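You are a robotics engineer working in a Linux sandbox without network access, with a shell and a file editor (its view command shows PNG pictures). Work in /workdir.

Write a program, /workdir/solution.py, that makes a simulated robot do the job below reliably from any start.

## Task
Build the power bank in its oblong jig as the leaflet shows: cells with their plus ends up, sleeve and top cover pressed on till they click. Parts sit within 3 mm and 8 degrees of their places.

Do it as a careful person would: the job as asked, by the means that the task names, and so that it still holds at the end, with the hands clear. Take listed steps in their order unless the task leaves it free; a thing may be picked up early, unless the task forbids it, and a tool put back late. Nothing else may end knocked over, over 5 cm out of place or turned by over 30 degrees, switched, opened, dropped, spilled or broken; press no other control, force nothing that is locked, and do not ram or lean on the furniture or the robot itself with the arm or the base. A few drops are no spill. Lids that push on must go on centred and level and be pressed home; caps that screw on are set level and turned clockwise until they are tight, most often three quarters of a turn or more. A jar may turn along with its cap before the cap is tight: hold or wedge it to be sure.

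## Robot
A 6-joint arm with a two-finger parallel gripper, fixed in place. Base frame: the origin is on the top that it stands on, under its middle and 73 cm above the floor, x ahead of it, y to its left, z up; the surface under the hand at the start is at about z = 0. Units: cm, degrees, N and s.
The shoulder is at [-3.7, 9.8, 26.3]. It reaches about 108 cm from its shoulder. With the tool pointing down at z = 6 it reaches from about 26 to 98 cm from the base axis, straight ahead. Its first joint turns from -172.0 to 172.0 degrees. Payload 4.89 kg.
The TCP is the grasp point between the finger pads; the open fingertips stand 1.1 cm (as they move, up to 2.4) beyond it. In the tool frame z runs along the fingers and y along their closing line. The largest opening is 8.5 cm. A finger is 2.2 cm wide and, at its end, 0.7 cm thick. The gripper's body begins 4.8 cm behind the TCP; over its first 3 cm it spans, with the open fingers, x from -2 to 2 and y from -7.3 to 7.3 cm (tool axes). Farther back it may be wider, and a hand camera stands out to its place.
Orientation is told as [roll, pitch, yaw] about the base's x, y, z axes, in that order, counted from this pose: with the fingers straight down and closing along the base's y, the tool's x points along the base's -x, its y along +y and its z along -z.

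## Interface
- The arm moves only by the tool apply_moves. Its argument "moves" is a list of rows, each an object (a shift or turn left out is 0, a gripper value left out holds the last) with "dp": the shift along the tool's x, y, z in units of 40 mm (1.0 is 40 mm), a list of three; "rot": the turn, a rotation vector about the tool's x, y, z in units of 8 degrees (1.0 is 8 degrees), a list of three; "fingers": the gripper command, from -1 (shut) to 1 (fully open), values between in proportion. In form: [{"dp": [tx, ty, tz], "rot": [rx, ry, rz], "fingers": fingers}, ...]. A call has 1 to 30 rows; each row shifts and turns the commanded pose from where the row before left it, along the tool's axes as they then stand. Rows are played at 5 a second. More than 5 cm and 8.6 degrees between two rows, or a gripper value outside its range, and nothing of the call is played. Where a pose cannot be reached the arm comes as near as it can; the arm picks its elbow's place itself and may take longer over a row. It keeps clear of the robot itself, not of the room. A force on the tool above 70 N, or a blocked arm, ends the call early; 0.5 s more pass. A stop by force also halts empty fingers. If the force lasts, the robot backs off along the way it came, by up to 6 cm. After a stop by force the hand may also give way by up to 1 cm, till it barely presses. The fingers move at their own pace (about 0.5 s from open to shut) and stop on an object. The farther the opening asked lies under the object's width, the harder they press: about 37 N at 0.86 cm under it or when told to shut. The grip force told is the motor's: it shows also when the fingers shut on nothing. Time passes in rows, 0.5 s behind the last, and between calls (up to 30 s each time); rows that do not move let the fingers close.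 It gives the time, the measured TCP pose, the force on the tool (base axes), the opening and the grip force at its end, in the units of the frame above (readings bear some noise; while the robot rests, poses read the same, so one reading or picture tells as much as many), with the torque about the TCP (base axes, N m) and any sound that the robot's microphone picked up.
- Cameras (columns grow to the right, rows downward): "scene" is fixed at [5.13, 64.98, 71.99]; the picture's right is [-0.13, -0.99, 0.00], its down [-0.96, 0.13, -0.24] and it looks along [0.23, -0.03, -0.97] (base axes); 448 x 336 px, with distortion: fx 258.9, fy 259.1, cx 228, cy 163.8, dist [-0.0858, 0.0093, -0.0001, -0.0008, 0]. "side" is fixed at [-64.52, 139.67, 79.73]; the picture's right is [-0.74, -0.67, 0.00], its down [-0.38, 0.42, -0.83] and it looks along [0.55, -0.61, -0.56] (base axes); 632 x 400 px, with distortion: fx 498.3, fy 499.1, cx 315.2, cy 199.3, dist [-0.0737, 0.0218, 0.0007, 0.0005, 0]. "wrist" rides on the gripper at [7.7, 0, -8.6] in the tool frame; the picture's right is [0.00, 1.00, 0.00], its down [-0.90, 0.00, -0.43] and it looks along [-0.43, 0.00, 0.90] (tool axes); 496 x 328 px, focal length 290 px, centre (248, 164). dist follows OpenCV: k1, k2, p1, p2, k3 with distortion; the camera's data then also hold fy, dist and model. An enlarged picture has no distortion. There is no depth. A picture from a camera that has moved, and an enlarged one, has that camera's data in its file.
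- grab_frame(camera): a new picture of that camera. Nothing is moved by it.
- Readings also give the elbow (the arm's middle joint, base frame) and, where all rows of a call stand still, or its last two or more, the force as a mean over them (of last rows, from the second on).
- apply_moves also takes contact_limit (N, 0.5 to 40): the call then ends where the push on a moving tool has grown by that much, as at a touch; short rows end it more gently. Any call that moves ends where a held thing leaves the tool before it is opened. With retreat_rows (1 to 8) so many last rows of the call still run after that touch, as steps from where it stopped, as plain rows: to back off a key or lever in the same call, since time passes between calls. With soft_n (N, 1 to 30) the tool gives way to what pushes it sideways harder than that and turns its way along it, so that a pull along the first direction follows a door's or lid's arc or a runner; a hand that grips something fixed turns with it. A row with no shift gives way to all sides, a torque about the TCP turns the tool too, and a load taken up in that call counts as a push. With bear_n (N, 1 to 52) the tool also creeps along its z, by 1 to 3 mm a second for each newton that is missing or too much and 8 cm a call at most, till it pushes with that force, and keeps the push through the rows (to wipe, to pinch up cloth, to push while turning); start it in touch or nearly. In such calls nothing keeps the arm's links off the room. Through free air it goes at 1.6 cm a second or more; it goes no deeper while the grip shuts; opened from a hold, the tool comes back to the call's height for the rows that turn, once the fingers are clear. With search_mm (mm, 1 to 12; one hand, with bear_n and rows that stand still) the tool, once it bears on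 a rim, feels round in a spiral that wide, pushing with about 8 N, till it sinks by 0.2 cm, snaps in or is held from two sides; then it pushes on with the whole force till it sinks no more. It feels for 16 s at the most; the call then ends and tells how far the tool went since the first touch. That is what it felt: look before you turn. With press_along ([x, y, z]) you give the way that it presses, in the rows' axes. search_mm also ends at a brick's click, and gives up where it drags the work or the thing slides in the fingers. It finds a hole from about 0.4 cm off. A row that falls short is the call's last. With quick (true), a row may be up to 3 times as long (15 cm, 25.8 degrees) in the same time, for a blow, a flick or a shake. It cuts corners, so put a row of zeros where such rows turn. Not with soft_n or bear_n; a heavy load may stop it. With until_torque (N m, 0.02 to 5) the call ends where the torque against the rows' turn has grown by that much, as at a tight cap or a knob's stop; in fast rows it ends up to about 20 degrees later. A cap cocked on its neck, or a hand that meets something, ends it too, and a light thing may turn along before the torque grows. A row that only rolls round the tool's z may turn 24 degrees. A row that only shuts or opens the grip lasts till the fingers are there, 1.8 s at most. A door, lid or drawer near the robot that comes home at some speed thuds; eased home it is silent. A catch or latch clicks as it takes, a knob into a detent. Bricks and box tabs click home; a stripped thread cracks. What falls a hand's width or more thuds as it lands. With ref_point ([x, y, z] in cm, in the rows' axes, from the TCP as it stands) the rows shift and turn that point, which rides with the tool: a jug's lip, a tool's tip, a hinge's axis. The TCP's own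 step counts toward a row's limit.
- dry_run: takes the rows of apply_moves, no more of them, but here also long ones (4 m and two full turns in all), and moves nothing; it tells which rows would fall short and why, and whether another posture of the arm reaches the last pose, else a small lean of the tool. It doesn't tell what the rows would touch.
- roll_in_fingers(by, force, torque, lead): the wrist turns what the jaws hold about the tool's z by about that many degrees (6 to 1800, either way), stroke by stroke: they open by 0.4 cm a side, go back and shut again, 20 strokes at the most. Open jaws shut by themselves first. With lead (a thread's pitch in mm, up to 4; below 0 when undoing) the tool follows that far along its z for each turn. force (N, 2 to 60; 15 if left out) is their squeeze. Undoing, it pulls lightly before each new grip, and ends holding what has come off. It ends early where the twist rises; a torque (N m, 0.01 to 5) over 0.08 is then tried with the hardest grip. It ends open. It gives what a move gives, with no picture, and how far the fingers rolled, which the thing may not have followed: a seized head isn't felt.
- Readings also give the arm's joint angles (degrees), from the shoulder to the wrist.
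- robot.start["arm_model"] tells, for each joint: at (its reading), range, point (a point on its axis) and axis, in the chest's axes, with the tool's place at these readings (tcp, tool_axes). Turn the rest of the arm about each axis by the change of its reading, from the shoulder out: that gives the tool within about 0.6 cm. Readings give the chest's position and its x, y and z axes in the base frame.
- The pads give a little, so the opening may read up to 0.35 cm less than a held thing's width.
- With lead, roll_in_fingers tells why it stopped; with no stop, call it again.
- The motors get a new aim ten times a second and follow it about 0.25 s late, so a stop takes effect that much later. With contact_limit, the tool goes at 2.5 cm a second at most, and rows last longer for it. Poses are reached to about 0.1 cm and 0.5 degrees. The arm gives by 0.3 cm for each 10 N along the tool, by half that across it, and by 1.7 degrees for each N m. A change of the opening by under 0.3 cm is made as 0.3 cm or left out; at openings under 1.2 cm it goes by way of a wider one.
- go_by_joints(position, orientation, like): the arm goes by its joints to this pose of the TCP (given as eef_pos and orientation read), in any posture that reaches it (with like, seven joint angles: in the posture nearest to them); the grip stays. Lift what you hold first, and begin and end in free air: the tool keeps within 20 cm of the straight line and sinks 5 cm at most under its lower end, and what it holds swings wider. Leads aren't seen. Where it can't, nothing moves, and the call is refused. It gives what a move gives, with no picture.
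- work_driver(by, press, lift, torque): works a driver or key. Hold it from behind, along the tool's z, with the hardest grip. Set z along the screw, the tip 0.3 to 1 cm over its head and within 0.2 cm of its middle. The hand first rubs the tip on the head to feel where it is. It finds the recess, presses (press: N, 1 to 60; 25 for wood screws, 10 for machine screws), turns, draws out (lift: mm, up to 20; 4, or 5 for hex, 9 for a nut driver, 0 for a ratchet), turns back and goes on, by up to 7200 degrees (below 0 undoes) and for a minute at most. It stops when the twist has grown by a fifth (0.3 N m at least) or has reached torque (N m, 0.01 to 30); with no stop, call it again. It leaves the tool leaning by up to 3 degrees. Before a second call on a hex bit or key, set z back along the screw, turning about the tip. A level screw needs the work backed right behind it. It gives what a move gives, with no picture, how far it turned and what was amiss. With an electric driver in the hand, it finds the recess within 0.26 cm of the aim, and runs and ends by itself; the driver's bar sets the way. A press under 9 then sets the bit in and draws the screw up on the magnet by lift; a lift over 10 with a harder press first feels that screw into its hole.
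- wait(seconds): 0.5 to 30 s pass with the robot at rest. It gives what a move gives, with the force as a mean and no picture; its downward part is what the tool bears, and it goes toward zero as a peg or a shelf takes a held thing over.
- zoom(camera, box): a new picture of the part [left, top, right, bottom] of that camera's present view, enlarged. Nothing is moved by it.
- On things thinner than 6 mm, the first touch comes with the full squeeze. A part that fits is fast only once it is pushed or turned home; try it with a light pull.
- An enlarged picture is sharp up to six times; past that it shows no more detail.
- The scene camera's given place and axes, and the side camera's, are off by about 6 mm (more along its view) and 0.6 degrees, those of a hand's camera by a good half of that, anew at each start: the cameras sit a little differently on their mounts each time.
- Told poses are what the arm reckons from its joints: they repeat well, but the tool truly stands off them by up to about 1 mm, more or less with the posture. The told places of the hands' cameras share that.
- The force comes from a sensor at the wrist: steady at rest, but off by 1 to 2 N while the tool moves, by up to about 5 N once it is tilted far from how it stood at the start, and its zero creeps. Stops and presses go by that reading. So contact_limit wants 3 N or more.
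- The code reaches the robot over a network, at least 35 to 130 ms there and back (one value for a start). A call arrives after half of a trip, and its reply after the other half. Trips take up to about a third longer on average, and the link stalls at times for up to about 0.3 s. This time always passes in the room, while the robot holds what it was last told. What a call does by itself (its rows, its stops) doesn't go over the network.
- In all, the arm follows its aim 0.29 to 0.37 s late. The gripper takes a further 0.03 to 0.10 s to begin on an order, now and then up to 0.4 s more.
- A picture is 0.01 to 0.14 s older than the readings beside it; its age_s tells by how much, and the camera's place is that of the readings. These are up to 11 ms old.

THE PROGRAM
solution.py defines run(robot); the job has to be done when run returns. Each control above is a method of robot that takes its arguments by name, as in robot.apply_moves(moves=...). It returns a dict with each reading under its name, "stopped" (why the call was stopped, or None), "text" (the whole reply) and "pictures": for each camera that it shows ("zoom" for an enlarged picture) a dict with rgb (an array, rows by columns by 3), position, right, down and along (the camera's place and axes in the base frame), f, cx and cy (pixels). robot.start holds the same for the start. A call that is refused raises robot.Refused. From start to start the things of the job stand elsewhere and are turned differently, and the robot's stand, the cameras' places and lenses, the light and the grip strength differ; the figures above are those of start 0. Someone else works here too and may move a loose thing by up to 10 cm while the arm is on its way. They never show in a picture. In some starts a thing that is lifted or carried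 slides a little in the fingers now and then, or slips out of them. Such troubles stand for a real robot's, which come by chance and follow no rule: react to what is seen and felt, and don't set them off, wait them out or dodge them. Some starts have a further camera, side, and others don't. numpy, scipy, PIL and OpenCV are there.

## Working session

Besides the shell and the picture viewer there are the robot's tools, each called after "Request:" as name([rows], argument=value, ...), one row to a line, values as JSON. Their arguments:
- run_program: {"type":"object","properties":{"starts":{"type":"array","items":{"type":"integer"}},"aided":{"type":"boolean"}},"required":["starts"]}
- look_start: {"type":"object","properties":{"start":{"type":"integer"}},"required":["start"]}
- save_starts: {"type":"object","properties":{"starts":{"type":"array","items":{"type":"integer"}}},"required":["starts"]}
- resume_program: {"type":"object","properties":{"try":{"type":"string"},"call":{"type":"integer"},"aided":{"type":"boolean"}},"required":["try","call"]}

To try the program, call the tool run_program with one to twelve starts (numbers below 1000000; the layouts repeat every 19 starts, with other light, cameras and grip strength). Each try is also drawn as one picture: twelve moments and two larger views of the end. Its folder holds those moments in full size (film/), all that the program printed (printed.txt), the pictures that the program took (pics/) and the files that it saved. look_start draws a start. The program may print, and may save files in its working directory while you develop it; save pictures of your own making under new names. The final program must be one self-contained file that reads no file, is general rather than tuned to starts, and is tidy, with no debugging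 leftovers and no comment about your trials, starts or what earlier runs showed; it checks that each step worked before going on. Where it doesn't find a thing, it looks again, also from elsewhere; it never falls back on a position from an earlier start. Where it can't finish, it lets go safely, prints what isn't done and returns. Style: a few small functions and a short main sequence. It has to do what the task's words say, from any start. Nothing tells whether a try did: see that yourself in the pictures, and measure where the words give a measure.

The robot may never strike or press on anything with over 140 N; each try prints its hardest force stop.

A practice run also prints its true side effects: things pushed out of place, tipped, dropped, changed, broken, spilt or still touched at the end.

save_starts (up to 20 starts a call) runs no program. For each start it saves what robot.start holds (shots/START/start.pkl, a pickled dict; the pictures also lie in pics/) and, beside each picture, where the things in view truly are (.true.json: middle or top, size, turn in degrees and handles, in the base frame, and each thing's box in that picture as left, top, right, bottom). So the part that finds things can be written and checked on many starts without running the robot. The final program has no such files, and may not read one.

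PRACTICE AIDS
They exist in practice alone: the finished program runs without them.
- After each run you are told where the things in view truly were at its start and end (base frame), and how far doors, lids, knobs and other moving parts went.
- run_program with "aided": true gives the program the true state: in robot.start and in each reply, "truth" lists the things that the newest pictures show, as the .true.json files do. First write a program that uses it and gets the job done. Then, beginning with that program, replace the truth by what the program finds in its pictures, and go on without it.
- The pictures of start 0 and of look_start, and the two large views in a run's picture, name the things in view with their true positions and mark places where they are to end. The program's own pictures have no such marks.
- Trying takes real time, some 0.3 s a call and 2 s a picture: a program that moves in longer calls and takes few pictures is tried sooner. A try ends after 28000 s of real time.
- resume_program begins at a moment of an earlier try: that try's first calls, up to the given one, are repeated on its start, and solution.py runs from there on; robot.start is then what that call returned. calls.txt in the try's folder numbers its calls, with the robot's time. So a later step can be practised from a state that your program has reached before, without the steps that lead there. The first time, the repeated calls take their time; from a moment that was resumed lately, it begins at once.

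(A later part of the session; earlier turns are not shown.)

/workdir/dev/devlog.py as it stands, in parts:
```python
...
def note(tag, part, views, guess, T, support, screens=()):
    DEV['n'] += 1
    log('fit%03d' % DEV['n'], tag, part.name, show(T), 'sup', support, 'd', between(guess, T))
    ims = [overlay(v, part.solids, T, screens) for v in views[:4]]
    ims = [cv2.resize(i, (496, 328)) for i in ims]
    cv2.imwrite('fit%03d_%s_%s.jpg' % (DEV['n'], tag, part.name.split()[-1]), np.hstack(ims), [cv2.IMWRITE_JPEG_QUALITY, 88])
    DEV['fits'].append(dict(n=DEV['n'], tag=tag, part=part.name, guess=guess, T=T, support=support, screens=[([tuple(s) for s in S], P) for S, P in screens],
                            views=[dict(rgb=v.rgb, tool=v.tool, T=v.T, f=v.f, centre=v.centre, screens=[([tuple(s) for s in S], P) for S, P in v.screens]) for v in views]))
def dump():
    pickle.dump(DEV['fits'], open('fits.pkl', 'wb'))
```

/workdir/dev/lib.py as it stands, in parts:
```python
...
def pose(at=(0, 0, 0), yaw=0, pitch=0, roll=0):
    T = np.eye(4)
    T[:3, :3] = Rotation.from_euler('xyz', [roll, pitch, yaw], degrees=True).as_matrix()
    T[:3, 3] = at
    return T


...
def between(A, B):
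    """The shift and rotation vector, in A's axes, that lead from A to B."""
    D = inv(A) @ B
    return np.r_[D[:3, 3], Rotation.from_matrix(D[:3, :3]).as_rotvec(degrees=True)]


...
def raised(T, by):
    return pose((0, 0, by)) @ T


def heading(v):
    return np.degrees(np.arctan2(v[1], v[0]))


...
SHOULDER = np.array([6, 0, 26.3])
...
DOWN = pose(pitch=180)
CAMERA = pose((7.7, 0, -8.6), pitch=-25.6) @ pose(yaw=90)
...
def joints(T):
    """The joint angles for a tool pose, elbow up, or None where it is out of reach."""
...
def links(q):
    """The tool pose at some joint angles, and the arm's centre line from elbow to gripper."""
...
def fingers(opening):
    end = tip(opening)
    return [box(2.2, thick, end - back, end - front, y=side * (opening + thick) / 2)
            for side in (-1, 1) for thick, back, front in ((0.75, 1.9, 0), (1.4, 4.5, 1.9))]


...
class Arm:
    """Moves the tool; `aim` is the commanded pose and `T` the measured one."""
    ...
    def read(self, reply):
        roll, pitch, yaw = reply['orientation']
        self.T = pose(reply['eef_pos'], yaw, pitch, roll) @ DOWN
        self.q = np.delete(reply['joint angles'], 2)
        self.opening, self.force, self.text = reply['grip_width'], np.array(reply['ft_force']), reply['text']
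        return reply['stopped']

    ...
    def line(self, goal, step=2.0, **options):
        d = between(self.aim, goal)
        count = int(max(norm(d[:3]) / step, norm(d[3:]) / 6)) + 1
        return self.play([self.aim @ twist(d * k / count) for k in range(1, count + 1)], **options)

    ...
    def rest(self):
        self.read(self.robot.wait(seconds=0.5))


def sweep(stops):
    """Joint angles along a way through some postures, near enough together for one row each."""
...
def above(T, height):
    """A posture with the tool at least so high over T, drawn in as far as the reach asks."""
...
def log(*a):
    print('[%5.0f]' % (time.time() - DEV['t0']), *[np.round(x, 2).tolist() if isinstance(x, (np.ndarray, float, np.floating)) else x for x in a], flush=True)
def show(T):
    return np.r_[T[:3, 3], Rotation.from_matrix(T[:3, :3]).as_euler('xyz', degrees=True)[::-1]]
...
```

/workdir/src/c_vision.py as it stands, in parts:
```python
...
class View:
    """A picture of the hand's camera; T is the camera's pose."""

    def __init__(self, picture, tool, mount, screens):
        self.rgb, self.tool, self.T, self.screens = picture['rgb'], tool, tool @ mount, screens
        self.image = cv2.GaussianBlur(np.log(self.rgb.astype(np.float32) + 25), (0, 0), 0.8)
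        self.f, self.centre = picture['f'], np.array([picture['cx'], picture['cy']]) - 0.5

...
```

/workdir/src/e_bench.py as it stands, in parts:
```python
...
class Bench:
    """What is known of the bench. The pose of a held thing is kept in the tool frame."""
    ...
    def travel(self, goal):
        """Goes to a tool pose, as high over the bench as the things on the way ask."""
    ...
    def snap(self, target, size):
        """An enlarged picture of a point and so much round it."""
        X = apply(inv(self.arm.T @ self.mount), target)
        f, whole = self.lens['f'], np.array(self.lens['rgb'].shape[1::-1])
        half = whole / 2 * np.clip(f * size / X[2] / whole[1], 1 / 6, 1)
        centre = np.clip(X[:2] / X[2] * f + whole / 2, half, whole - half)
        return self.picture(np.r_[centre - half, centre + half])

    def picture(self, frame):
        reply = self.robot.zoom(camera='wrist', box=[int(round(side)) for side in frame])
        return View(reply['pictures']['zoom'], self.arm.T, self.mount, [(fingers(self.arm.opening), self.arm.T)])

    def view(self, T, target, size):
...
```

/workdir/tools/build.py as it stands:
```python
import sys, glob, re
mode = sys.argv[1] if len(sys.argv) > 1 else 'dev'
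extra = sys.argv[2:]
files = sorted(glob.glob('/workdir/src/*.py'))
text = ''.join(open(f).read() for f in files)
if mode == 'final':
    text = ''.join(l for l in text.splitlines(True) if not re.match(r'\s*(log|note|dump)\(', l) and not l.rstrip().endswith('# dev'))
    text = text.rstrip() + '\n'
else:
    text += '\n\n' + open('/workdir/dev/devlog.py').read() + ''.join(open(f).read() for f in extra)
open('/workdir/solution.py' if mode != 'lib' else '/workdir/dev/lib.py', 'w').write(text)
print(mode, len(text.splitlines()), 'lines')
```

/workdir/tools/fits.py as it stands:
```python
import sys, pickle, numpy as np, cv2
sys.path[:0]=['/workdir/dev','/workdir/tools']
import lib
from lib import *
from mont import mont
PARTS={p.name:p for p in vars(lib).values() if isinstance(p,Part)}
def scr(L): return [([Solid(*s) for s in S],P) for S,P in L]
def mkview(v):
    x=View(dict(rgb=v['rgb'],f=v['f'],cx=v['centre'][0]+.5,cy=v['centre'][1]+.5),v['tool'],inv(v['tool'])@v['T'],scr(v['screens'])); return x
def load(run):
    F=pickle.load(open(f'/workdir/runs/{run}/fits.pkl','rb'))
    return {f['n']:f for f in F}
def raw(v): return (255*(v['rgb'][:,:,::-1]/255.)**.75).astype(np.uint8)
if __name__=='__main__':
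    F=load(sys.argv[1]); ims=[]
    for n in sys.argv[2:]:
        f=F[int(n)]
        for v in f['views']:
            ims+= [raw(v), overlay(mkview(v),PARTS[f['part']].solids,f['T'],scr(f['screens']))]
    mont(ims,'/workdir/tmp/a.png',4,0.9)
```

```bash
cd /workdir; python3 - <<'E'
s=open('src/e_bench.py').read()
s=s.replace('''    def picture(self, frame):
        reply = self.robot.zoom(camera='wrist', box=[int(round(side)) for side in frame])
        return View(reply['pictures']['zoom'], self.arm.T, self.mount, [(fingers(self.arm.opening), self.arm.T)])
''','''    def zoom(self, frame):
        return self.robot.zoom(camera='wrist', box=[int(round(side)) for side in frame])['pictures']['zoom']

    def overview(self, T):
        """Goes to a pose and takes the camera's whole view, pieced together at twice the size."""
        self.travel(T)
        self.arm.rest()
        whole = self.robot.grab_frame(camera='wrist')['pictures']['wrist']
        height, width = whole['rgb'].shape[:2]
        rgb = cv2.resize(whole['rgb'], None, fx=2, fy=2).astype(np.float32)
        for x, y in itertools.product((0, width), (0, height)):
            tile, region = self.zoom(np.array([x, y, x + width, y + height]) / 2)['rgb'], rgb[y:y + height, x:x + width]
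            region[:] = tile * (region.mean((0, 1)) / tile.mean((0, 1)))
        return View({'rgb': rgb, **{key: 2 * whole[key] for key in ('f', 'cx', 'cy')}}, self)
''').replace("return self.picture(np.r_[centre - half, centre + half])","return View(self.zoom(np.r_[centre - half, centre + half]), self)")
open('src/e_bench.py','w').write(s)
s=open('src/c_vision.py').read()
s=s.replace('''    def __init__(self, picture, tool, mount, screens):
        self.rgb, self.tool, self.T, self.screens = picture['rgb'], tool, tool @ mount, screens
''','''    def __init__(self, picture, bench):
        self.rgb, self.tool, self.T = picture['rgb'], bench.arm.T, bench.arm.T @ bench.mount
        self.screens = [(fingers(bench.arm.opening), self.tool)]
''')
open('src/c_vision.py','w').write(s)
s=open('tools/fits.py').read()
s=s.replace("""    x=View(dict(rgb=v['rgb'],f=v['f'],cx=v['centre'][0]+.5,cy=v['centre'][1]+.5),v['tool'],inv(v['tool'])@v['T'],scr(v['screens'])); return x""","""    from types import SimpleNamespace as NS
    x=View(dict(rgb=v['rgb'],f=v['f'],cx=v['centre'][0]+.5,cy=v['centre'][1]+.5),NS(arm=NS(T=v['tool'],opening=8.5),mount=inv(v['tool'])@v['T'])); x.screens=scr(v['screens']); return x""")
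open('tools/fits.py','w').write(s)
s=open('dev/devlog.py').read()
s=s.replace("""views=[dict(rgb=v.rgb, tool=v.tool, T=v.T, f=v.f, centre=v.centre, screens=[([tuple(s) for s in S], P) for S, P in v.screens]) for v in views]))""","""views=[pack(v) for v in views]))
def pack(v):
    return dict(rgb=np.clip(v.rgb + 0.5, 0, 255).astype(np.uint8), tool=v.tool, T=v.T, f=v.f, centre=v.centre, screens=[([tuple(s) for s in S], P) for S, P in v.screens])""")
open('dev/devlog.py','w').write(s)
E
cat > dev/exp4.py <<'E'
def run(robot):
    bench = Bench(robot); arm = bench.arm; out = []
    arm.line(raised(arm.aim, 42 - arm.aim[2, 3]))
    facing = heading(arm.T[:3, 3] - SHOULDER)
    for turn in (0, 45, -45):
        T = pose((6, 0, 0), facing + turn) @ pose((38, 0, 42), pitch=-20) @ DOWN
        out.append(pack(bench.overview(T)))
    pickle.dump(dict(views=out, truth=robot.start.get('truth')), open('scan.pkl', 'wb'))
E
python3 tools/build.py dev dev/exp4.py; python3 -c "import solution"
```

```text
dev 715 lines
```

Request:
run_program(starts=[19,20,21,22,23,24,25,26,27,28,29,30], aided=true)

```text
start 19: the program crashed; ended at 10 s after 16 calls; force stops 0; side effects: none; picture: runs/013_start19/film.png
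truly, at the start (base frame, cm): black bottom cap middle [24.3, 56.6, 0.9], turned -168.0 degrees; yellow cell spacer middle [-2.7, 95.9, 1.1], turned -141.0 degrees; green round cell middle [1.3, 87.6, 3.3], turned 132.0 degrees; green round cell middle [22.5, 75.6, 3.3], turned -137.0 degrees; green round cell middle [28.7, 94.7, 3.3], turned -94.0 degrees; green round cell middle [7.1, 81.8, 3.3], turned 154.0 degrees; green round cell middle [16.8, 52.0, 3.3], turned -45.0 degrees; green round cell middle [-2.6, 84.4, 3.3], turned -177.0 degrees; orange cell spacer middle [13.2, 28.9, 1.4], turned 1.0 degrees; blue contact plate middle [1.5, 42.0, 1.2], turned -90.0 degrees; green converter board middle [0.7, 74.9, 1.1], turned 145.0 degrees; red push cap middle [9.4, 94.8, 1.0], turned 53.0 degrees; white torch lens middle [28.9, 41.8, 0.9], turned 176.0 degrees; teal case sleeve middle [-4.5, 50.1, 2.7], turned 170.0 degrees; black top cover middle [5.7, 53.2, 0.6], turned 113.0 degrees; yellow current meter middle [28.0, 19.7, 5.6], turned -90.0 degrees
truly, at the end (base frame, cm): black bottom cap middle [24.3, 56.6, 0.9], turned -168.0 degrees; yellow cell spacer middle [-2.7, 95.9, 1.1], turned -141.0 degrees; green round cell middle [1.3, 87.6, 3.3], turned 132.0 degrees; green round cell middle [22.5, 75.6, 3.3], turned -137.0 degrees; green round cell middle [28.7, 94.7, 3.3], turned -94.0 degrees; green round cell middle [7.1, 81.8, 3.3], turned 154.0 degrees; green round cell middle [16.8, 52.0, 3.3], turned -45.0 degrees; green round cell middle [-2.6, 84.4, 3.3], turned -177.0 degrees; orange cell spacer middle [13.2, 28.9, 1.4], turned 1.0 degrees; blue contact plate middle [1.5, 42.0, 1.2], turned -90.0 degrees; green converter board middle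 [0.7, 74.9, 1.1], turned 145.0 degrees; red push cap middle [9.4, 94.8, 1.0], turned 53.0 degrees; white torch lens middle [28.9, 41.8, 0.9], turned 176.0 degrees; teal case sleeve middle [-4.5, 50.1, 2.7], turned 170.0 degrees; black top cover middle [5.7, 53.2, 0.6], turned 113.0 degrees; yellow current meter middle [28.0, 19.7, 5.6], turned -90.0 degrees
Traceback (most recent call last):
  File "solution.py", line 714, in run
    out.append(pack(bench.overview(T)))
                    ~~~~~~~~~~~~~~^^^
  File "solution.py", line 474, in overview
    self.travel(T)
    ~~~~~~~~~~~^^^
  File "solution.py", line 456, in travel
    if not arm.play(way + [goal]):
           ~~~~~~~~^^^^^^^^^^^^^^
  File "solution.py", line 349, in play
    stopped = self.read(self.robot.apply_moves(moves=rows, **options))
                        ~~~~~~~~~~~~~~~~~~~~~~^^^^^^^^^^^^^^^^^^^^^^^
Refused: row 1 steps farther than a row can; nothing moved

start 20: the program ran to its end; ended at 18 s after 22 calls; force stops 0; side effects: none; picture: runs/013_start20/film.png
truly, at the start (base frame, cm): black bottom cap middle [4.8, 79.0, 0.9], turned -96.0 degrees; yellow cell spacer middle [28.3, 95.5, 1.1], turned -71.0 degrees; green round cell middle [-4.6, 73.3, 3.3], turned 161.0 degrees; green round cell middle [7.4, 64.9, 3.3], turned -2.0 degrees; green round cell middle [-2.2, 55.7, 3.3], turned -142.0 degrees; green round cell middle [25.4, 88.6, 3.3], turned 52.0 degrees; green round cell middle [21.6, 84.8, 3.3], turned -101.0 degrees; green round cell middle [-2.9, 88.4, 3.3], turned 15.0 degrees; orange cell spacer middle [25.1, 74.7, 1.4], turned -32.0 degrees; blue contact plate middle [4.3, 48.0, 1.2], turned -79.0 degrees; green converter board middle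 [16.1, 59.2, 1.1], turned 135.0 degrees; red push cap middle [3.0, 86.0, 1.0], turned -9.0 degrees; white torch lens middle [17.3, 52.0, 0.9], turned -153.0 degrees; teal case sleeve middle [22.7, 39.9, 2.7], turned -108.0 degrees; black top cover middle [11.1, 36.9, 0.6], turned 167.0 degrees; white spacer block middle [10.0, 47.0, 0.5], turned -90.0 degrees
truly, at the end (base frame, cm): black bottom cap middle [4.8, 79.0, 0.9], turned -96.0 degrees; yellow cell spacer middle [28.3, 95.5, 1.1], turned -71.0 degrees; green round cell middle [-4.6, 73.3, 3.3], turned 161.0 degrees; green round cell middle [7.4, 64.9, 3.3], turned -2.0 degrees; green round cell middle [-2.2, 55.7, 3.3], turned -142.0 degrees; green round cell middle [25.4, 88.6, 3.3], turned 52.0 degrees; green round cell middle [21.6, 84.8, 3.3], turned -101.0 degrees; green round cell middle [-2.9, 88.4, 3.3], turned 15.0 degrees; orange cell spacer middle [25.1, 74.7, 1.4], turned -32.0 degrees; blue contact plate middle [4.3, 48.0, 1.2], turned -79.0 degrees; green converter board middle [16.1, 59.2, 1.1], turned 135.0 degrees; red push cap middle [3.0, 86.0, 1.0], turned -9.0 degrees; white torch lens middle [17.3, 52.0, 0.9], turned -153.0 degrees; teal case sleeve middle [22.7, 39.9, 2.7], turned -108.0 degrees; black top cover middle [11.1, 36.9, 0.6], turned 167.0 degrees; red patch lead middle [2.0, 22.0, 0.2]

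start 21: the program crashed; ended at 10 s after 16 calls; force stops 0; side effects: none; picture: runs/013_start21/film.png
truly, at the start (base frame, cm): black bottom cap middle [62.4, -5.4, 0.9], turned -161.0 degrees; yellow cell spacer middle [49.5, 3.5, 1.1], turned 17.0 degrees; green round cell middle [67.2, 27.3, 3.3], turned 69.0 degrees; green round cell middle [72.0, 6.5, 3.3], turned -71.0 degrees; green round cell middle [61.8, 1.4, 3.3], turned -86.0 degrees; green round cell middle [69.4, -0.7, 3.3], turned 102.0 degrees; green round cell middle [90.5, 15.3, 3.3], turned 63.0 degrees; green round cell middle [47.2, 20.6, 3.3], turned -63.0 degrees; orange cell spacer middle [83.9, -2.5, 1.4], turned -140.0 degrees; blue contact plate middle [93.3, 4.9, 1.2], turned 18.0 degrees; green converter board middle [84.4, 6.8, 1.1], turned 51.0 degrees; red push cap middle [94.0, 17.5, 1.0], turned 170.0 degrees; white torch lens middle [101.0, 2.0, 0.9], turned 31.0 degrees; teal case sleeve middle [107.4, 18.2, 2.7], turned 68.0 degrees; black top cover middle [94.5, 25.3, 0.6], turned 7.0 degrees; leaflet middle [22.0, 44.4, 13.3], turned 0.0 degrees
truly, at the end (base frame, cm): black bottom cap middle [62.4, -5.4, 0.9], turned -161.0 degrees; yellow cell spacer middle [49.5, 3.5, 1.1], turned 17.0 degrees; green round cell middle [67.2, 27.3, 3.3], turned 69.0 degrees; green round cell middle [72.0, 6.5, 3.3], turned -71.0 degrees; green round cell middle [61.8, 1.4, 3.3], turned -86.0 degrees; green round cell middle [69.4, -0.7, 3.3], turned 102.0 degrees; green round cell middle [90.5, 15.3, 3.3], turned 63.0 degrees; green round cell middle [47.2, 20.6, 3.3], turned -63.0 degrees; orange cell spacer middle [83.9, -2.5, 1.4], turned -140.0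 degrees; blue contact plate middle [93.3, 4.9, 1.2], turned 18.0 degrees; green converter board middle [84.4, 6.8, 1.1], turned 51.0 degrees; red push cap middle [94.0, 17.5, 1.0], turned 170.0 degrees; white torch lens middle [101.0, 2.0, 0.9], turned 31.0 degrees; teal case sleeve middle [107.4, 18.2, 2.7], turned 68.0 degrees; black top cover middle [94.5, 25.3, 0.6], turned 7.0 degrees; leaflet middle [22.0, 44.4, 13.3], turned 0.0 degrees
Traceback (most recent call last):
  File "solution.py", line 714, in run
    out.append(pack(bench.overview(T)))
                    ~~~~~~~~~~~~~~^^^
  File "solution.py", line 474, in overview
    self.travel(T)
    ~~~~~~~~~~~^^^
  File "solution.py", line 456, in travel
    if not arm.play(way + [goal]):
           ~~~~~~~~^^^^^^^^^^^^^^
  File "solution.py", line 349, in play
    stopped = self.read(self.robot.apply_moves(moves=rows, **options))
                        ~~~~~~~~~~~~~~~~~~~~~~^^^^^^^^^^^^^^^^^^^^^^^
Refused: row 1 steps farther than a row can; nothing moved

start 22: the program ran to its end; ended at 18 s after 22 calls; force stops 0; side effects: none; picture: runs/013_start22/film.png
truly, at the start (base frame, cm): black bottom cap middle [43.4, -41.5, 0.9], turned 118.0 degrees; yellow cell spacer middle [58.5, -16.1, 1.1], turned -58.0 degrees; green round cell middle [37.1, -45.8, 3.3], turned 2.0 degrees; green round cell middle [65.6, -27.8, 3.3], turned 118.0 degrees; green round cell middle [79.5, -42.4, 3.3], turned 121.0 degrees; green round cell middle [41.7, -28.7, 3.3], turned -30.0 degrees; green round cell middle [50.9, -52.0, 3.3], turned -139.0 degrees; green round cell middle [53.8, -46.3, 3.3], turned 139.0 degrees; orange cell spacer middle [60.8, -55.4, 1.4], turned 43.0 degrees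; blue contact plate middle [76.8, -74.6, 1.2], turned -24.0 degrees; green converter board middle [84.6, -55.6, 1.1], turned -171.0 degrees; red push cap middle [68.1, -71.6, 1.0], turned -172.0 degrees; white torch lens middle [50.8, -57.6, 0.9], turned 45.0 degrees; teal case sleeve middle [100.0, -48.0, 2.7], turned 39.0 degrees; black top cover middle [70.3, -61.8, 0.6], turned -172.0 degrees; leaflet middle [81.5, -18.3, 13.3], turned -44.0 degrees
truly, at the end (base frame, cm): black bottom cap middle [43.4, -41.5, 0.9], turned 118.0 degrees; yellow cell spacer middle [58.5, -16.1, 1.1], turned -58.0 degrees; green round cell middle [37.1, -45.8, 3.3], turned 2.0 degrees; green round cell middle [65.6, -27.8, 3.3], turned 118.0 degrees; green round cell middle [79.5, -42.4, 3.3], turned 121.0 degrees; green round cell middle [41.7, -28.7, 3.3], turned -30.0 degrees; green round cell middle [50.9, -52.0, 3.3], turned -139.0 degrees; green round cell middle [53.8, -46.3, 3.3], turned 139.0 degrees; orange cell spacer middle [60.8, -55.4, 1.4], turned 43.0 degrees; blue contact plate middle [76.8, -74.6, 1.2], turned -24.0 degrees; green converter board middle [84.6, -55.6, 1.1], turned -171.0 degrees; red push cap middle [68.1, -71.6, 1.0], turned -172.0 degrees; white torch lens middle [50.8, -57.6, 0.9], turned 45.0 degrees; teal case sleeve middle [100.0, -48.0, 2.7], turned 39.0 degrees; black top cover middle [70.3, -61.8, 0.6], turned -172.0 degrees; orange back cover middle [33.2, -12.7, 3.4], turned -45.0 degrees

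start 23: the program ran to its end; ended at 18 s after 22 calls; force stops 0; side effects: none; picture: runs/013_start23/film.png
truly, at the start (base frame, cm): black bottom cap middle [57.9, 2.4, 0.9], turned 176.0 degrees; yellow cell spacer middle [66.1, -1.4, 1.1], turned 96.0 degrees; green round cell middle [45.2, 6.0, 3.3], turned 91.0 degrees; green round cell middle [76.9, 18.6, 3.3], turned 52.0 degrees; green round cell middle [58.5, 11.0, 3.3], turned 174.0 degrees; green round cell middle [57.2, 30.4, 3.3], turned 69.0 degrees; green round cell middle [71.7, 1.5, 3.3], turned -151.0 degrees; green round cell middle [51.1, 2.6, 3.3], turned 31.0 degrees; orange cell spacer middle [90.1, 0.8, 1.4], turned -12.0 degrees; blue contact plate middle [80.2, 1.5, 1.2], turned 25.0 degrees; green converter board middle [85.4, 25.6, 1.8], turned -30.0 degrees; red push cap middle [45.1, 27.2, 1.0], turned -129.0 degrees; white torch lens middle [99.8, -6.0, 0.9], turned -124.0 degrees; teal case sleeve middle [104.8, 13.3, 2.7], turned -61.0 degrees; black top cover middle [90.7, 27.4, 0.6], turned -102.0 degrees; wooden cell block middle [49.0, 17.0, 0.8], turned 0.0 degrees
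truly, at the end (base frame, cm): black bottom cap middle [57.9, 2.4, 0.9], turned 176.0 degrees; yellow cell spacer middle [66.1, -1.4, 1.1], turned 96.0 degrees; green round cell middle [45.2, 6.0, 3.3], turned 91.0 degrees; green round cell middle [76.9, 18.6, 3.3], turned 52.0 degrees; green round cell middle [58.5, 11.0, 3.3], turned 174.0 degrees; green round cell middle [57.2, 30.4, 3.3], turned 69.0 degrees; green round cell middle [71.7, 1.5, 3.3], turned -151.0 degrees; green round cell middle [51.1, 2.6, 3.3], turned 31.0 degrees; orange cell spacer middle [90.1, 0.8, 1.4], turned -12.0 degrees; blue contact plate middle [80.2, 1.5, 1.2], turned 25.0 degrees; green converter board middle [85.4, 25.6, 1.8], turned -30.0 degrees; red push cap middle [45.1, 27.2, 1.0], turned -129.0 degrees; white torch lens middle [99.8, -6.0, 0.9], turned -124.0 degrees; teal case sleeve middle [104.8, 13.3, 2.7], turned -61.0 degrees; black top cover middle [90.7, 27.4, 0.6], turned -102.0 degrees

start 24: the program ran to its end; ended at 19 s after 22 calls; force stops 0; side effects: none; picture: runs/013_start24/film.png
truly, at the start (base frame, cm): black bottom cap middle [78.3, -2.8, 0.9], turned -167.0 degrees; yellow cell spacer middle [35.0, 9.1, 1.1], turned 156.0 degrees; green round cell middle [60.4, 22.3, 3.3], turned -161.0 degrees; green round cell middle [60.2, 1.0, 3.3], turned -113.0 degrees; green round cell middle [48.1, 7.5, 3.3], turned -108.0 degrees; green round cell middle [49.0, 29.4, 3.3], turned 92.0 degrees; green round cell middle [41.1, -4.2, 3.3], turned 47.0 degrees; green round cell middle [52.7, -4.6, 3.3], turned 18.0 degrees; orange cell spacer middle [81.6, 5.2, 1.4], turned -12.0 degrees; blue contact plate middle [91.3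, -5.5, 1.2], turned 14.0 degrees; green converter board middle [63.3, 7.2, 1.6], turned 157.0 degrees; red push cap middle [99.3, 20.2, 1.0], turned -44.0 degrees; white torch lens middle [98.9, 9.0, 0.9], turned 53.0 degrees; teal case sleeve middle [83.3, 23.6, 2.7], turned -24.0 degrees; black top cover middle [67.9, -2.6, 0.6], turned -61.0 degrees
truly, at the end (base frame, cm): black bottom cap middle [78.3, -2.8, 0.9], turned -167.0 degrees; yellow cell spacer middle [35.0, 9.1, 1.1], turned 156.0 degrees; green round cell middle [60.4, 22.3, 3.3], turned -161.0 degrees; green round cell middle [60.2, 1.0, 3.3], turned -113.0 degrees; green round cell middle [48.1, 7.5, 3.3], turned -108.0 degrees; green round cell middle [49.0, 29.4, 3.3], turned 92.0 degrees; green round cell middle [41.1, -4.2, 3.3], turned 47.0 degrees; green round cell middle [52.7, -4.6, 3.3], turned 18.0 degrees; orange cell spacer middle [81.6, 5.2, 1.4], turned -12.0 degrees; blue contact plate middle [91.3, -5.5, 1.2], turned 14.0 degrees; green converter board middle [63.3, 7.2, 1.6], turned 157.0 degrees; red push cap middle [99.3, 20.2, 1.0], turned -44.0 degrees; white torch lens middle [98.9, 9.0, 0.9], turned 53.0 degrees; teal case sleeve middle [83.3, 23.6, 2.7], turned -24.0 degrees; black top cover middle [67.9, -2.6, 0.6], turned -61.0 degrees

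start 25: the program crashed; ended at 9 s after 16 calls; force stops 0; side effects: none; picture: runs/013_start25/film.png
truly, at the start (base frame, cm): black bottom cap middle [5.8, 79.4, 0.9], turned 176.0 degrees; yellow cell spacer middle [13.9, 98.7, 1.1], turned 141.0 degrees; green round cell middle [-3.8, 84.9, 3.3], turned 144.0 degrees; green round cell middle [27.7, 72.1, 3.3], turned -54.0 degrees; green round cell middle [30.2, 87.3, 3.3], turned 120.0 degrees; green round cell middle [-5.3, 92.3, 3.3], turned 167.0 degrees; green round cell middle [25.8, 93.9, 3.3], turned 136.0 degrees; green round cell middle [26.8, 55.1, 3.3], turned 64.0 degrees; orange cell spacer middle [-6.9, 66.3, 1.4], turned -87.0 degrees; blue contact plate middle [13.8, 55.1, 1.2], turned -90.0 degrees; green converter board middle [14.9, 45.6, 1.1], turned 111.0 degrees; red push cap middle [1.3, 68.7, 1.0], turned 160.0 degrees; white torch lens middle [22.1, 73.0, 0.9], turned -82.0 degrees; teal case sleeve middle [27.2, 47.9, 2.7], turned -79.0 degrees; black top cover middle [2.3, 62.6, 0.6], turned 169.0 degrees; yellow current meter middle [28.0, 19.7, 5.6], turned -90.0 degrees
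truly, at the end (base frame, cm): black bottom cap middle [5.8, 79.4, 0.9], turned 176.0 degrees; yellow cell spacer middle [13.9, 98.7, 1.1], turned 141.0 degrees; green round cell middle [-3.8, 84.9, 3.3], turned 144.0 degrees; green round cell middle [27.7, 72.1, 3.3], turned -54.0 degrees; green round cell middle [30.2, 87.3, 3.3], turned 120.0 degrees; green round cell middle [-5.3, 92.3, 3.3], turned 167.0 degrees; green round cell middle [25.8, 93.9, 3.3], turned 136.0 degrees; green round cell middle [26.8, 55.1, 3.3], turned 64.0 degrees; orange cell spacer middle [-6.9, 66.3, 1.4], turned -87.0 degrees; blue contact plate middle [13.8, 55.1, 1.2], turned -90.0 degrees; green converter board middle [14.9, 45.6, 1.1], turned 111.0 degrees; red push cap middle [1.3, 68.7, 1.0], turned 160.0 degrees; white torch lens middle [22.1, 73.0, 0.9], turned -82.0 degrees; teal case sleeve middle [27.2, 47.9, 2.7], turned -79.0 degrees; black top cover middle [2.3, 62.6, 0.6], turned 169.0 degrees; yellow current meter middle [28.0, 19.7, 5.6], turned -90.0 degrees
Traceback (most recent call last):
  File "solution.py", line 714, in run
    out.append(pack(bench.overview(T)))
                    ~~~~~~~~~~~~~~^^^
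  File "solution.py", line 474, in overview
    self.travel(T)
    ~~~~~~~~~~~^^^
  File "solution.py", line 456, in travel
    if not arm.play(way + [goal]):
           ~~~~~~~~^^^^^^^^^^^^^^
  File "solution.py", line 349, in play
    stopped = self.read(self.robot.apply_moves(moves=rows, **options))
                        ~~~~~~~~~~~~~~~~~~~~~~^^^^^^^^^^^^^^^^^^^^^^^
Refused: row 1 steps farther than a row can; nothing moved

start 26: the program crashed; ended at 6 s after 9 calls; force stops 0; side effects: none; picture: runs/013_start26/film.png
truly, at the start (base frame, cm): black bottom cap middle [5.5, 86.2, 0.9], turned 167.0 degrees; yellow cell spacer middle [-5.3, 92.6, 1.1], turned 4.0 degrees; green round cell middle [25.1, 76.3, 3.3], turned 67.0 degrees; green round cell middle [28.3, 95.1, 3.3], turned 42.0 degrees; green round cell middle [21.5, 61.7, 3.3], turned -33.0 degrees; green round cell middle [9.4, 92.9, 3.3], turned -64.0 degrees; green round cell middle [28.6, 80.7, 3.3], turned -108.0 degrees; green round cell middle [4.7, 78.4, 3.3], turned 24.0 degrees; orange cell spacer middle [-3.6, 63.8, 1.4], turned 12.0 degrees; blue contact plate middle [2.4, 41.3, 1.2], turned -105.0 degrees; green converter board middle [-0.9, 50.6, 1.1], turned -95.0 degrees; red push cap middle [-4.4, 71.1, 1.0], turned 46.0 degrees; white torch lens middle [26.0, 53.2, 0.9], turned 81.0 degrees; teal case sleeve middle [25.1, 38.6, 2.7], turned 86.0 degrees; black top cover middle [18.2, 53.4, 0.6], turned 6.0 degrees; yellow current meter middle [28.0, 24.7, 5.6], turned -90.0 degrees
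truly, at the end (base frame, cm): black bottom cap middle [5.5, 86.2, 0.9], turned 167.0 degrees; yellow cell spacer middle [-5.3, 92.6, 1.1], turned 4.0 degrees; green round cell middle [25.1, 76.3, 3.3], turned 67.0 degrees; green round cell middle [28.3, 95.1, 3.3], turned 42.0 degrees; green round cell middle [21.5, 61.7, 3.3], turned -33.0 degrees; green round cell middle [9.4, 92.9, 3.3], turned -64.0 degrees; green round cell middle [28.6, 80.7, 3.3], turned -108.0 degrees; green round cell middle [4.7, 78.4, 3.3], turned 24.0 degrees; orange cell spacer middle [-3.6, 63.8, 1.4], turned 12.0 degrees; blue contact plate middle [2.4, 41.3, 1.2], turned -105.0 degrees; green converter board middle [-0.9, 50.6, 1.1], turned -95.0 degrees; red push cap middle [-4.4, 71.1, 1.0], turned 46.0 degrees; white torch lens middle [26.0, 53.2, 0.9], turned 81.0 degrees; teal case sleeve middle [25.1, 38.6, 2.7], turned 86.0 degrees; black top cover middle [18.2, 53.4, 0.6], turned 6.0 degrees; yellow current meter middle [28.0, 24.7, 5.6], turned -90.0 degrees
Traceback (most recent call last):
  File "solution.py", line 714, in run
    out.append(pack(bench.overview(T)))
                    ~~~~~~~~~~~~~~^^^
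  File "solution.py", line 474, in overview
    self.travel(T)
    ~~~~~~~~~~~^^^
  File "solution.py", line 456, in travel
    if not arm.play(way + [goal]):
           ~~~~~~~~^^^^^^^^^^^^^^
  File "solution.py", line 349, in play
    stopped = self.read(self.robot.apply_moves(moves=rows, **options))
                        ~~~~~~~~~~~~~~~~~~~~~~^^^^^^^^^^^^^^^^^^^^^^^
Refused: row 1 steps farther than a row can; nothing moved

start 27: the program ran to its end; ended at 17 s after 22 calls; force stops 0; side effects: none; picture: runs/013_start27/film.png
truly, at the start (base frame, cm): black bottom cap middle [81.4, 7.2, 0.9], turned 159.0 degrees; yellow cell spacer middle [47.4, 31.6, 1.1], turned 170.0 degrees; green round cell middle [47.7, 2.9, 3.3], turned 167.0 degrees; green round cell middle [46.8, -5.6, 3.3], turned 29.0 degrees; green round cell middle [39.7, 9.2, 3.3], turned 108.0 degrees; green round cell middle [60.6, 21.0, 3.3], turned -71.0 degrees; green round cell middle [40.4, -6.7, 3.3], turned -1.0 degrees; green round cell middle [65.9, 26.3, 3.3], turned 160.0 degrees; orange cell spacer middle [61.4, 0.4, 1.4], turned -80.0 degrees; blue contact plate middle [95.1, 0.5, 1.2], turned 5.0 degrees; green converter board middle [84.0, 22.5, 1.9], turned 49.0 degrees; red push cap middle [71.1, 0.4, 1.0], turned 59.0 degrees; white torch lens middle [106.3, 7.8, 0.9], turned 85.0 degrees; teal case sleeve middle [102.1, 19.6, 2.7], turned 52.0 degrees; black top cover middle [87.6, 19.4, 0.6], turned 18.0 degrees; wooden cell block middle [49.0, 17.0, 0.8], turned 0.0 degrees
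truly, at the end (base frame, cm): black bottom cap middle [81.4, 7.2, 0.9], turned 159.0 degrees; yellow cell spacer middle [47.4, 31.6, 1.1], turned 170.0 degrees; green round cell middle [47.7, 2.9, 3.3], turned 167.0 degrees; green round cell middle [46.8, -5.6, 3.3], turned 29.0 degrees; green round cell middle [39.7, 9.2, 3.3], turned 108.0 degrees; green round cell middle [60.6, 21.0, 3.3], turned -71.0 degrees; green round cell middle [40.4, -6.7, 3.3], turned -1.0 degrees; green round cell middle [65.9, 26.3, 3.3], turned 160.0 degrees; orange cell spacer middle [61.4, 0.4, 1.4], turned -80.0 degrees; blue contact plate middle [95.1, 0.5, 1.2], turned 5.0 degrees; green converter board middle [84.0, 22.5, 1.9], turned 49.0 degrees; red push cap middle [71.1, 0.4, 1.0], turned 59.0 degrees; white torch lens middle [106.3, 7.8, 0.9], turned 85.0 degrees; teal case sleeve middle [102.1, 19.6, 2.7], turned 52.0 degrees; black top cover middle [87.6, 19.4, 0.6], turned 18.0 degrees

start 28: the program crashed; ended at 6 s after 9 calls; force stops 0; side effects: none; picture: runs/013_start28/film.png
truly, at the start (base frame, cm): black bottom cap middle [26.7, 83.9, 0.9], turned -101.0 degrees; yellow cell spacer middle [0.5, 96.6, 1.1], turned 164.0 degrees; green round cell middle [4.3, 77.6, 3.3], turned -74.0 degrees; green round cell middle [-1.0, 70.4, 3.3], turned 45.0 degrees; green round cell middle [-6.7, 70.3, 3.3], turned -137.0 degrees; green round cell middle [27.3, 95.1, 3.3], turned -90.0 degrees; green round cell middle [7.4, 83.6, 3.3], turned 43.0 degrees; green round cell middle [7.2, 60.9, 3.3], turned -175.0 degrees; orange cell spacer middle [0.0, 61.5, 1.4], turned 121.0 degrees; blue contact plate middle [0.0, 51.3, 1.2], turned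 -64.0 degrees; green converter board middle [15.9, 54.3, 2.1], turned -71.0 degrees; red push cap middle [-6.8, 59.9, 1.0], turned -69.0 degrees; white torch lens middle [4.8, 70.1, 0.9], turned 174.0 degrees; teal case sleeve middle [1.8, 34.9, 2.7], turned -86.0 degrees; black top cover middle [18.7, 52.4, 0.6], turned -105.0 degrees; white spacer block middle [10.0, 47.0, 0.5], turned -90.0 degrees
truly, at the end (base frame, cm): black bottom cap middle [26.7, 83.9, 0.9], turned -101.0 degrees; yellow cell spacer middle [0.5, 96.6, 1.1], turned 164.0 degrees; green round cell middle [4.3, 77.6, 3.3], turned -74.0 degrees; green round cell middle [-1.0, 70.4, 3.3], turned 45.0 degrees; green round cell middle [-6.7, 70.3, 3.3], turned -137.0 degrees; green round cell middle [27.3, 95.1, 3.3], turned -90.0 degrees; green round cell middle [7.4, 83.6, 3.3], turned 43.0 degrees; green round cell middle [7.2, 60.9, 3.3], turned -175.0 degrees; orange cell spacer middle [0.0, 61.5, 1.4], turned 121.0 degrees; blue contact plate middle [0.0, 51.3, 1.2], turned -64.0 degrees; green converter board middle [15.9, 54.3, 2.1], turned -71.0 degrees; red push cap middle [-6.8, 59.9, 1.0], turned -69.0 degrees; white torch lens middle [4.8, 70.1, 0.9], turned 174.0 degrees; teal case sleeve middle [1.8, 34.9, 2.7], turned -86.0 degrees; black top cover middle [18.7, 52.4, 0.6], turned -105.0 degrees; white spacer block middle [10.0, 47.0, 0.5], turned -90.0 degrees
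Traceback (most recent call last):
  File "solution.py", line 714, in run
    out.append(pack(bench.overview(T)))
                    ~~~~~~~~~~~~~~^^^
  File "solution.py", line 474, in overview
    self.travel(T)
    ~~~~~~~~~~~^^^
  File "solution.py", line 456, in travel
    if not arm.play(way + [goal]):
           ~~~~~~~~^^^^^^^^^^^^^^
  File "solution.py", line 349, in play
    stopped = self.read(self.robot.apply_moves(moves=rows, **options))
                        ~~~~~~~~~~~~~~~~~~~~~~^^^^^^^^^^^^^^^^^^^^^^^
Refused: row 1 steps farther than a row can; nothing moved

start 29: the program ran to its end; ended at 19 s after 22 calls; force stops 0; side effects: none; picture: runs/013_start29/film.png
truly, at the start (base frame, cm): black bottom cap middle [66.5, -2.9, 0.9], turned 122.0 degrees; yellow cell spacer middle [55.8, -4.3, 1.1], turned 17.0 degrees; green round cell middle [50.9, 2.5, 3.3], turned 164.0 degrees; green round cell middle [48.7, 12.3, 3.3], turned 100.0 degrees; green round cell middle [54.7, 26.6, 3.3], turned -126.0 degrees; green round cell middle [59.6, 7.3, 3.3], turned 23.0 degrees; green round cell middle [79.4, 24.2, 3.3], turned 131.0 degrees; green round cell middle [61.1, 26.7, 3.3], turned 73.0 degrees; orange cell spacer middle [90.2, 9.8, 1.4], turned -11.0 degrees; blue contact plate middle [100.9, -3.7, 1.2], turned -22.0 degrees; green converter board middle [101.3, 34.5, 1.1], turned 104.0 degrees; red push cap middle [68.7, 16.9, 1.0], turned 174.0 degrees; white torch lens middle [71.7, 6.1, 0.9], turned 85.0 degrees; teal case sleeve middle [86.1, -1.0, 2.7], turned -142.0 degrees; black top cover middle [89.6, 24.4, 0.6], turned 37.0 degrees
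truly, at the end (base frame, cm): black bottom cap middle [66.5, -2.9, 0.9], turned 122.0 degrees; yellow cell spacer middle [55.8, -4.3, 1.1], turned 17.0 degrees; green round cell middle [50.9, 2.5, 3.3], turned 164.0 degrees; green round cell middle [48.7, 12.3, 3.3], turned 100.0 degrees; green round cell middle [54.7, 26.6, 3.3], turned -126.0 degrees; green round cell middle [59.6, 7.3, 3.3], turned 23.0 degrees; green round cell middle [79.4, 24.2, 3.3], turned 131.0 degrees; green round cell middle [61.1, 26.7, 3.3], turned 73.0 degrees; orange cell spacer middle [90.2, 9.8, 1.4], turned -11.0 degrees; blue contact plate middle [100.9, -3.7, 1.2], turned -22.0 degrees; green converter board middle [101.3, 34.5, 1.1], turned 104.0 degrees; red push cap middle [68.7, 16.9, 1.0], turned 174.0 degrees; white torch lens middle [71.7, 6.1, 0.9], turned 85.0 degrees; teal case sleeve middle [86.1, -1.0, 2.7], turned -142.0 degrees; black top cover middle [89.6, 24.4, 0.6], turned 37.0 degrees

start 30: the program ran to its end; ended at 19 s after 22 calls; force stops 0; side effects: none; picture: runs/013_start30/film.png
truly, at the start (base frame, cm): black bottom cap middle [67.1, 1.5, 0.9], turned 176.0 degrees; yellow cell spacer middle [36.4, 22.6, 1.1], turned 51.0 degrees; green round cell middle [52.2, 27.0, 3.3], turned 99.0 degrees; green round cell middle [47.2, 4.2, 3.3], turned -113.0 degrees; green round cell middle [52.0, 8.8, 3.3], turned -10.0 degrees; green round cell middle [65.3, 25.6, 3.3], turned 84.0 degrees; green round cell middle [39.6, -1.7, 3.3], turned 67.0 degrees; green round cell middle [49.6, -6.1, 3.3], turned 33.0 degrees; orange cell spacer middle [96.6, 34.1, 1.4], turned 126.0 degrees; blue contact plate middle [101.0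, 11.9, 1.2], turned 3.0 degrees; green converter board middle [73.0, 24.7, 1.1], turned 142.0 degrees; red push cap middle [74.1, 6.1, 1.0], turned -22.0 degrees; white torch lens middle [59.1, 24.8, 0.9], turned -53.0 degrees; teal case sleeve middle [85.1, 21.8, 2.7], turned -78.0 degrees; black top cover middle [84.6, 9.2, 0.6], turned 105.0 degrees; wooden cell block middle [49.0, 17.0, 0.8], turned 0.0 degrees
truly, at the end (base frame, cm): black bottom cap middle [67.1, 1.5, 0.9], turned 176.0 degrees; yellow cell spacer middle [36.4, 22.6, 1.1], turned 51.0 degrees; green round cell middle [52.2, 27.0, 3.3], turned 99.0 degrees; green round cell middle [47.2, 4.2, 3.3], turned -113.0 degrees; green round cell middle [52.0, 8.8, 3.3], turned -10.0 degrees; green round cell middle [65.3, 25.6, 3.3], turned 84.0 degrees; green round cell middle [39.6, -1.7, 3.3], turned 67.0 degrees; green round cell middle [49.6, -6.1, 3.3], turned 33.0 degrees; orange cell spacer middle [96.6, 34.1, 1.4], turned 126.0 degrees; blue contact plate middle [101.0, 11.9, 1.2], turned 3.0 degrees; green converter board middle [73.0, 24.7, 1.1], turned 142.0 degrees; red push cap middle [74.1, 6.1, 1.0], turned -22.0 degrees; white torch lens middle [59.1, 24.8, 0.9], turned -53.0 degrees; teal case sleeve middle [85.1, 21.8, 2.7], turned -78.0 degrees; black top cover middle [84.6, 9.2, 0.6], turned 105.0 degrees
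```

```bash
cd /workdir; cat runs/013_start26/calls.txt; ls runs/013_start26/pics; python3 tools/build.py lib; cd dev; python3 - <<'E'
from lib import *
import pickle
s=pickle.load(open('../shots/26/start.pkl','rb'))
print(s['joint angles'], s['eef_pos'])
from types import SimpleNamespace as NS
a=Arm(NS(start=s)); print(between(a.T,links(a.q)[0]))
f=heading(a.T[:3,3]-SHOULDER)
T1=pose((6,0,0),f)@pose((38,0,42),pitch=-20)@DOWN; T2=pose((6,0,0),f+45)@pose((38,0,42),pitch=-20)@DOWN
print(joints(T1),joints(T2))
st=[joints(T1),above(T1,0),above(T2,0),joints(T2)]
way=[links(q)[0] for q in sweep(st)]
print([np.round(between(A,B),1).tolist() for A,B in zip([T1]+way,way)][:3])
import json,glob
for f in sorted(glob.glob('../runs/013_start26/pics/*wrist.json')): print(open(f).read())
print(T1@CAMERA)
E
```

```text
1 2.5 s apply_moves
2 4.2 s apply_moves
3 5.3 s wait
4 5.3 s grab_frame
5 5.4 s zoom
6 5.5 s zoom
7 5.6 s zoom
8 5.7 s zoom
000_scene.json
000_scene.png
000_side.json
000_side.png
000_wrist.json
000_wrist.png
005_wrist.json
005_wrist.png
006_zoom.json
006_zoom.png
007_zoom.json
007_zoom.png
008_zoom.json
008_zoom.png
009_zoom.json
009_zoom.png
lib 707 lines
[53.6, -4.2, 0.0, 124.2, 120.0, 90.0, 53.6] [19.48, 40.82, 24.87]
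[ 3.29769472e-02  1.12057315e-04 -1.58652820e-02  1.46425701e-14
  1.80166458e-14  7.62796463e-15]
[ 44.92841715 -31.44112183 122.7703094  109.32732971  81.13005476
 -25.38934011] [ 89.92841715 -31.44112183 122.7703094  109.32732971  81.13005476
 -25.38934011]
[[-0.0, -0.0, -0.0, 0.0, -0.0, -0.0], [0.1, 3.0, -0.0, -1.5, 0.0, -4.2], [0.1, 3.0, -0.0, -1.5, 0.0, -4.2]]
{"position": [11.76, 40.96, 33.51], "right": [-0.0007, 1.0, 0.0001], "down": [0.9025, 0.0006, 0.4307], "along": [0.4307, 0.0004, -0.9025], "f": 289.7, "cx": 248.0, "cy": 164.0, "age_s": 0.044}
{"position": [11.58, 36.77, 50.47], "right": [-0.2866, 0.9553, 0.0722], "down": [0.8565, 0.2218, 0.466], "along": [0.4292, 0.1954, -0.8819], "f": 289.7, "cx": 248.0, "cy": 164.0, "age_s": 0.027}
[[-9.49563556e-01  2.19396679e-01  2.24040512e-01  1.47245851e+01]
 [ 3.13574638e-01  6.64374809e-01  6.78437218e-01  2.64197007e+01]
 [-1.58644804e-16  7.14472680e-01 -6.99663341e-01  4.74478014e+01]
 [ 0.00000000e+00  0.00000000e+00  0.00000000e+00  1.00000000e+00]]
```

View /workdir/runs/013_start26/film.png

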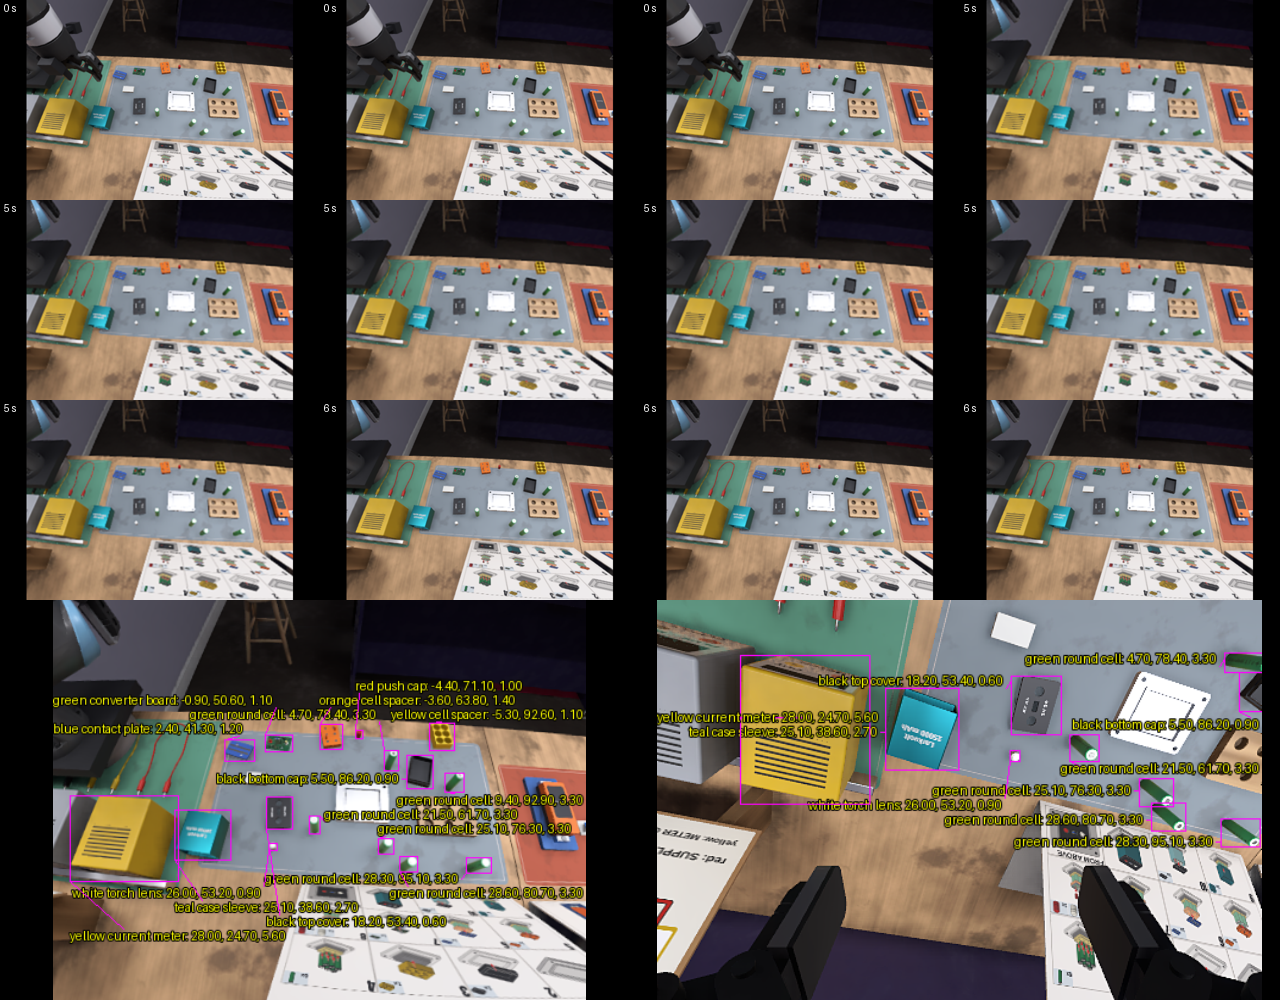

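```bash
cd /workdir; cat > dev/exp5.py <<'E'
def extra(arm): return arm.text.split('chest axes')[1].split('\n')[1:]
def run(robot):
    bench = Bench(robot); arm = bench.arm
    arm.line(raised(arm.aim, 42 - arm.aim[2, 3])); log(show(arm.T @ DOWN), arm.q, extra(arm))
    facing = heading(arm.T[:3, 3] - SHOULDER)
    T = pose((6, 0, 0), facing) @ pose((38, 0, 42), pitch=-20) @ DOWN
    bench.travel(T); log(show(arm.T @ DOWN), show(T @ DOWN), arm.q, extra(arm)); print(arm.text)
    r = robot.wait(seconds=0.5); print(r.keys())
    arm.read(r); arm.aim = arm.T
    for rr, z, lean in [(38, 42, 20), (44, 42, 20), (50, 42, 20), (38, 42, 0), (32, 30, 0), (28, 10, 0), (30, 20, 20), (40, 20, 20), (45, 15, 45)]:
        T = pose((6, 0, 0), facing) @ pose((rr, 0, z), pitch=-lean) @ DOWN
        d = between(arm.aim, T)
        print(rr, z, lean, np.round(joints(T)), robot.dry_run(moves=[{'dp': (d[:3] / 4).tolist(), 'rot': (d[3:] / 8).tolist()}])['text'][-400:])
E
python3 tools/build.py dev dev/exp5.py
```

```text
dev 720 lines
```

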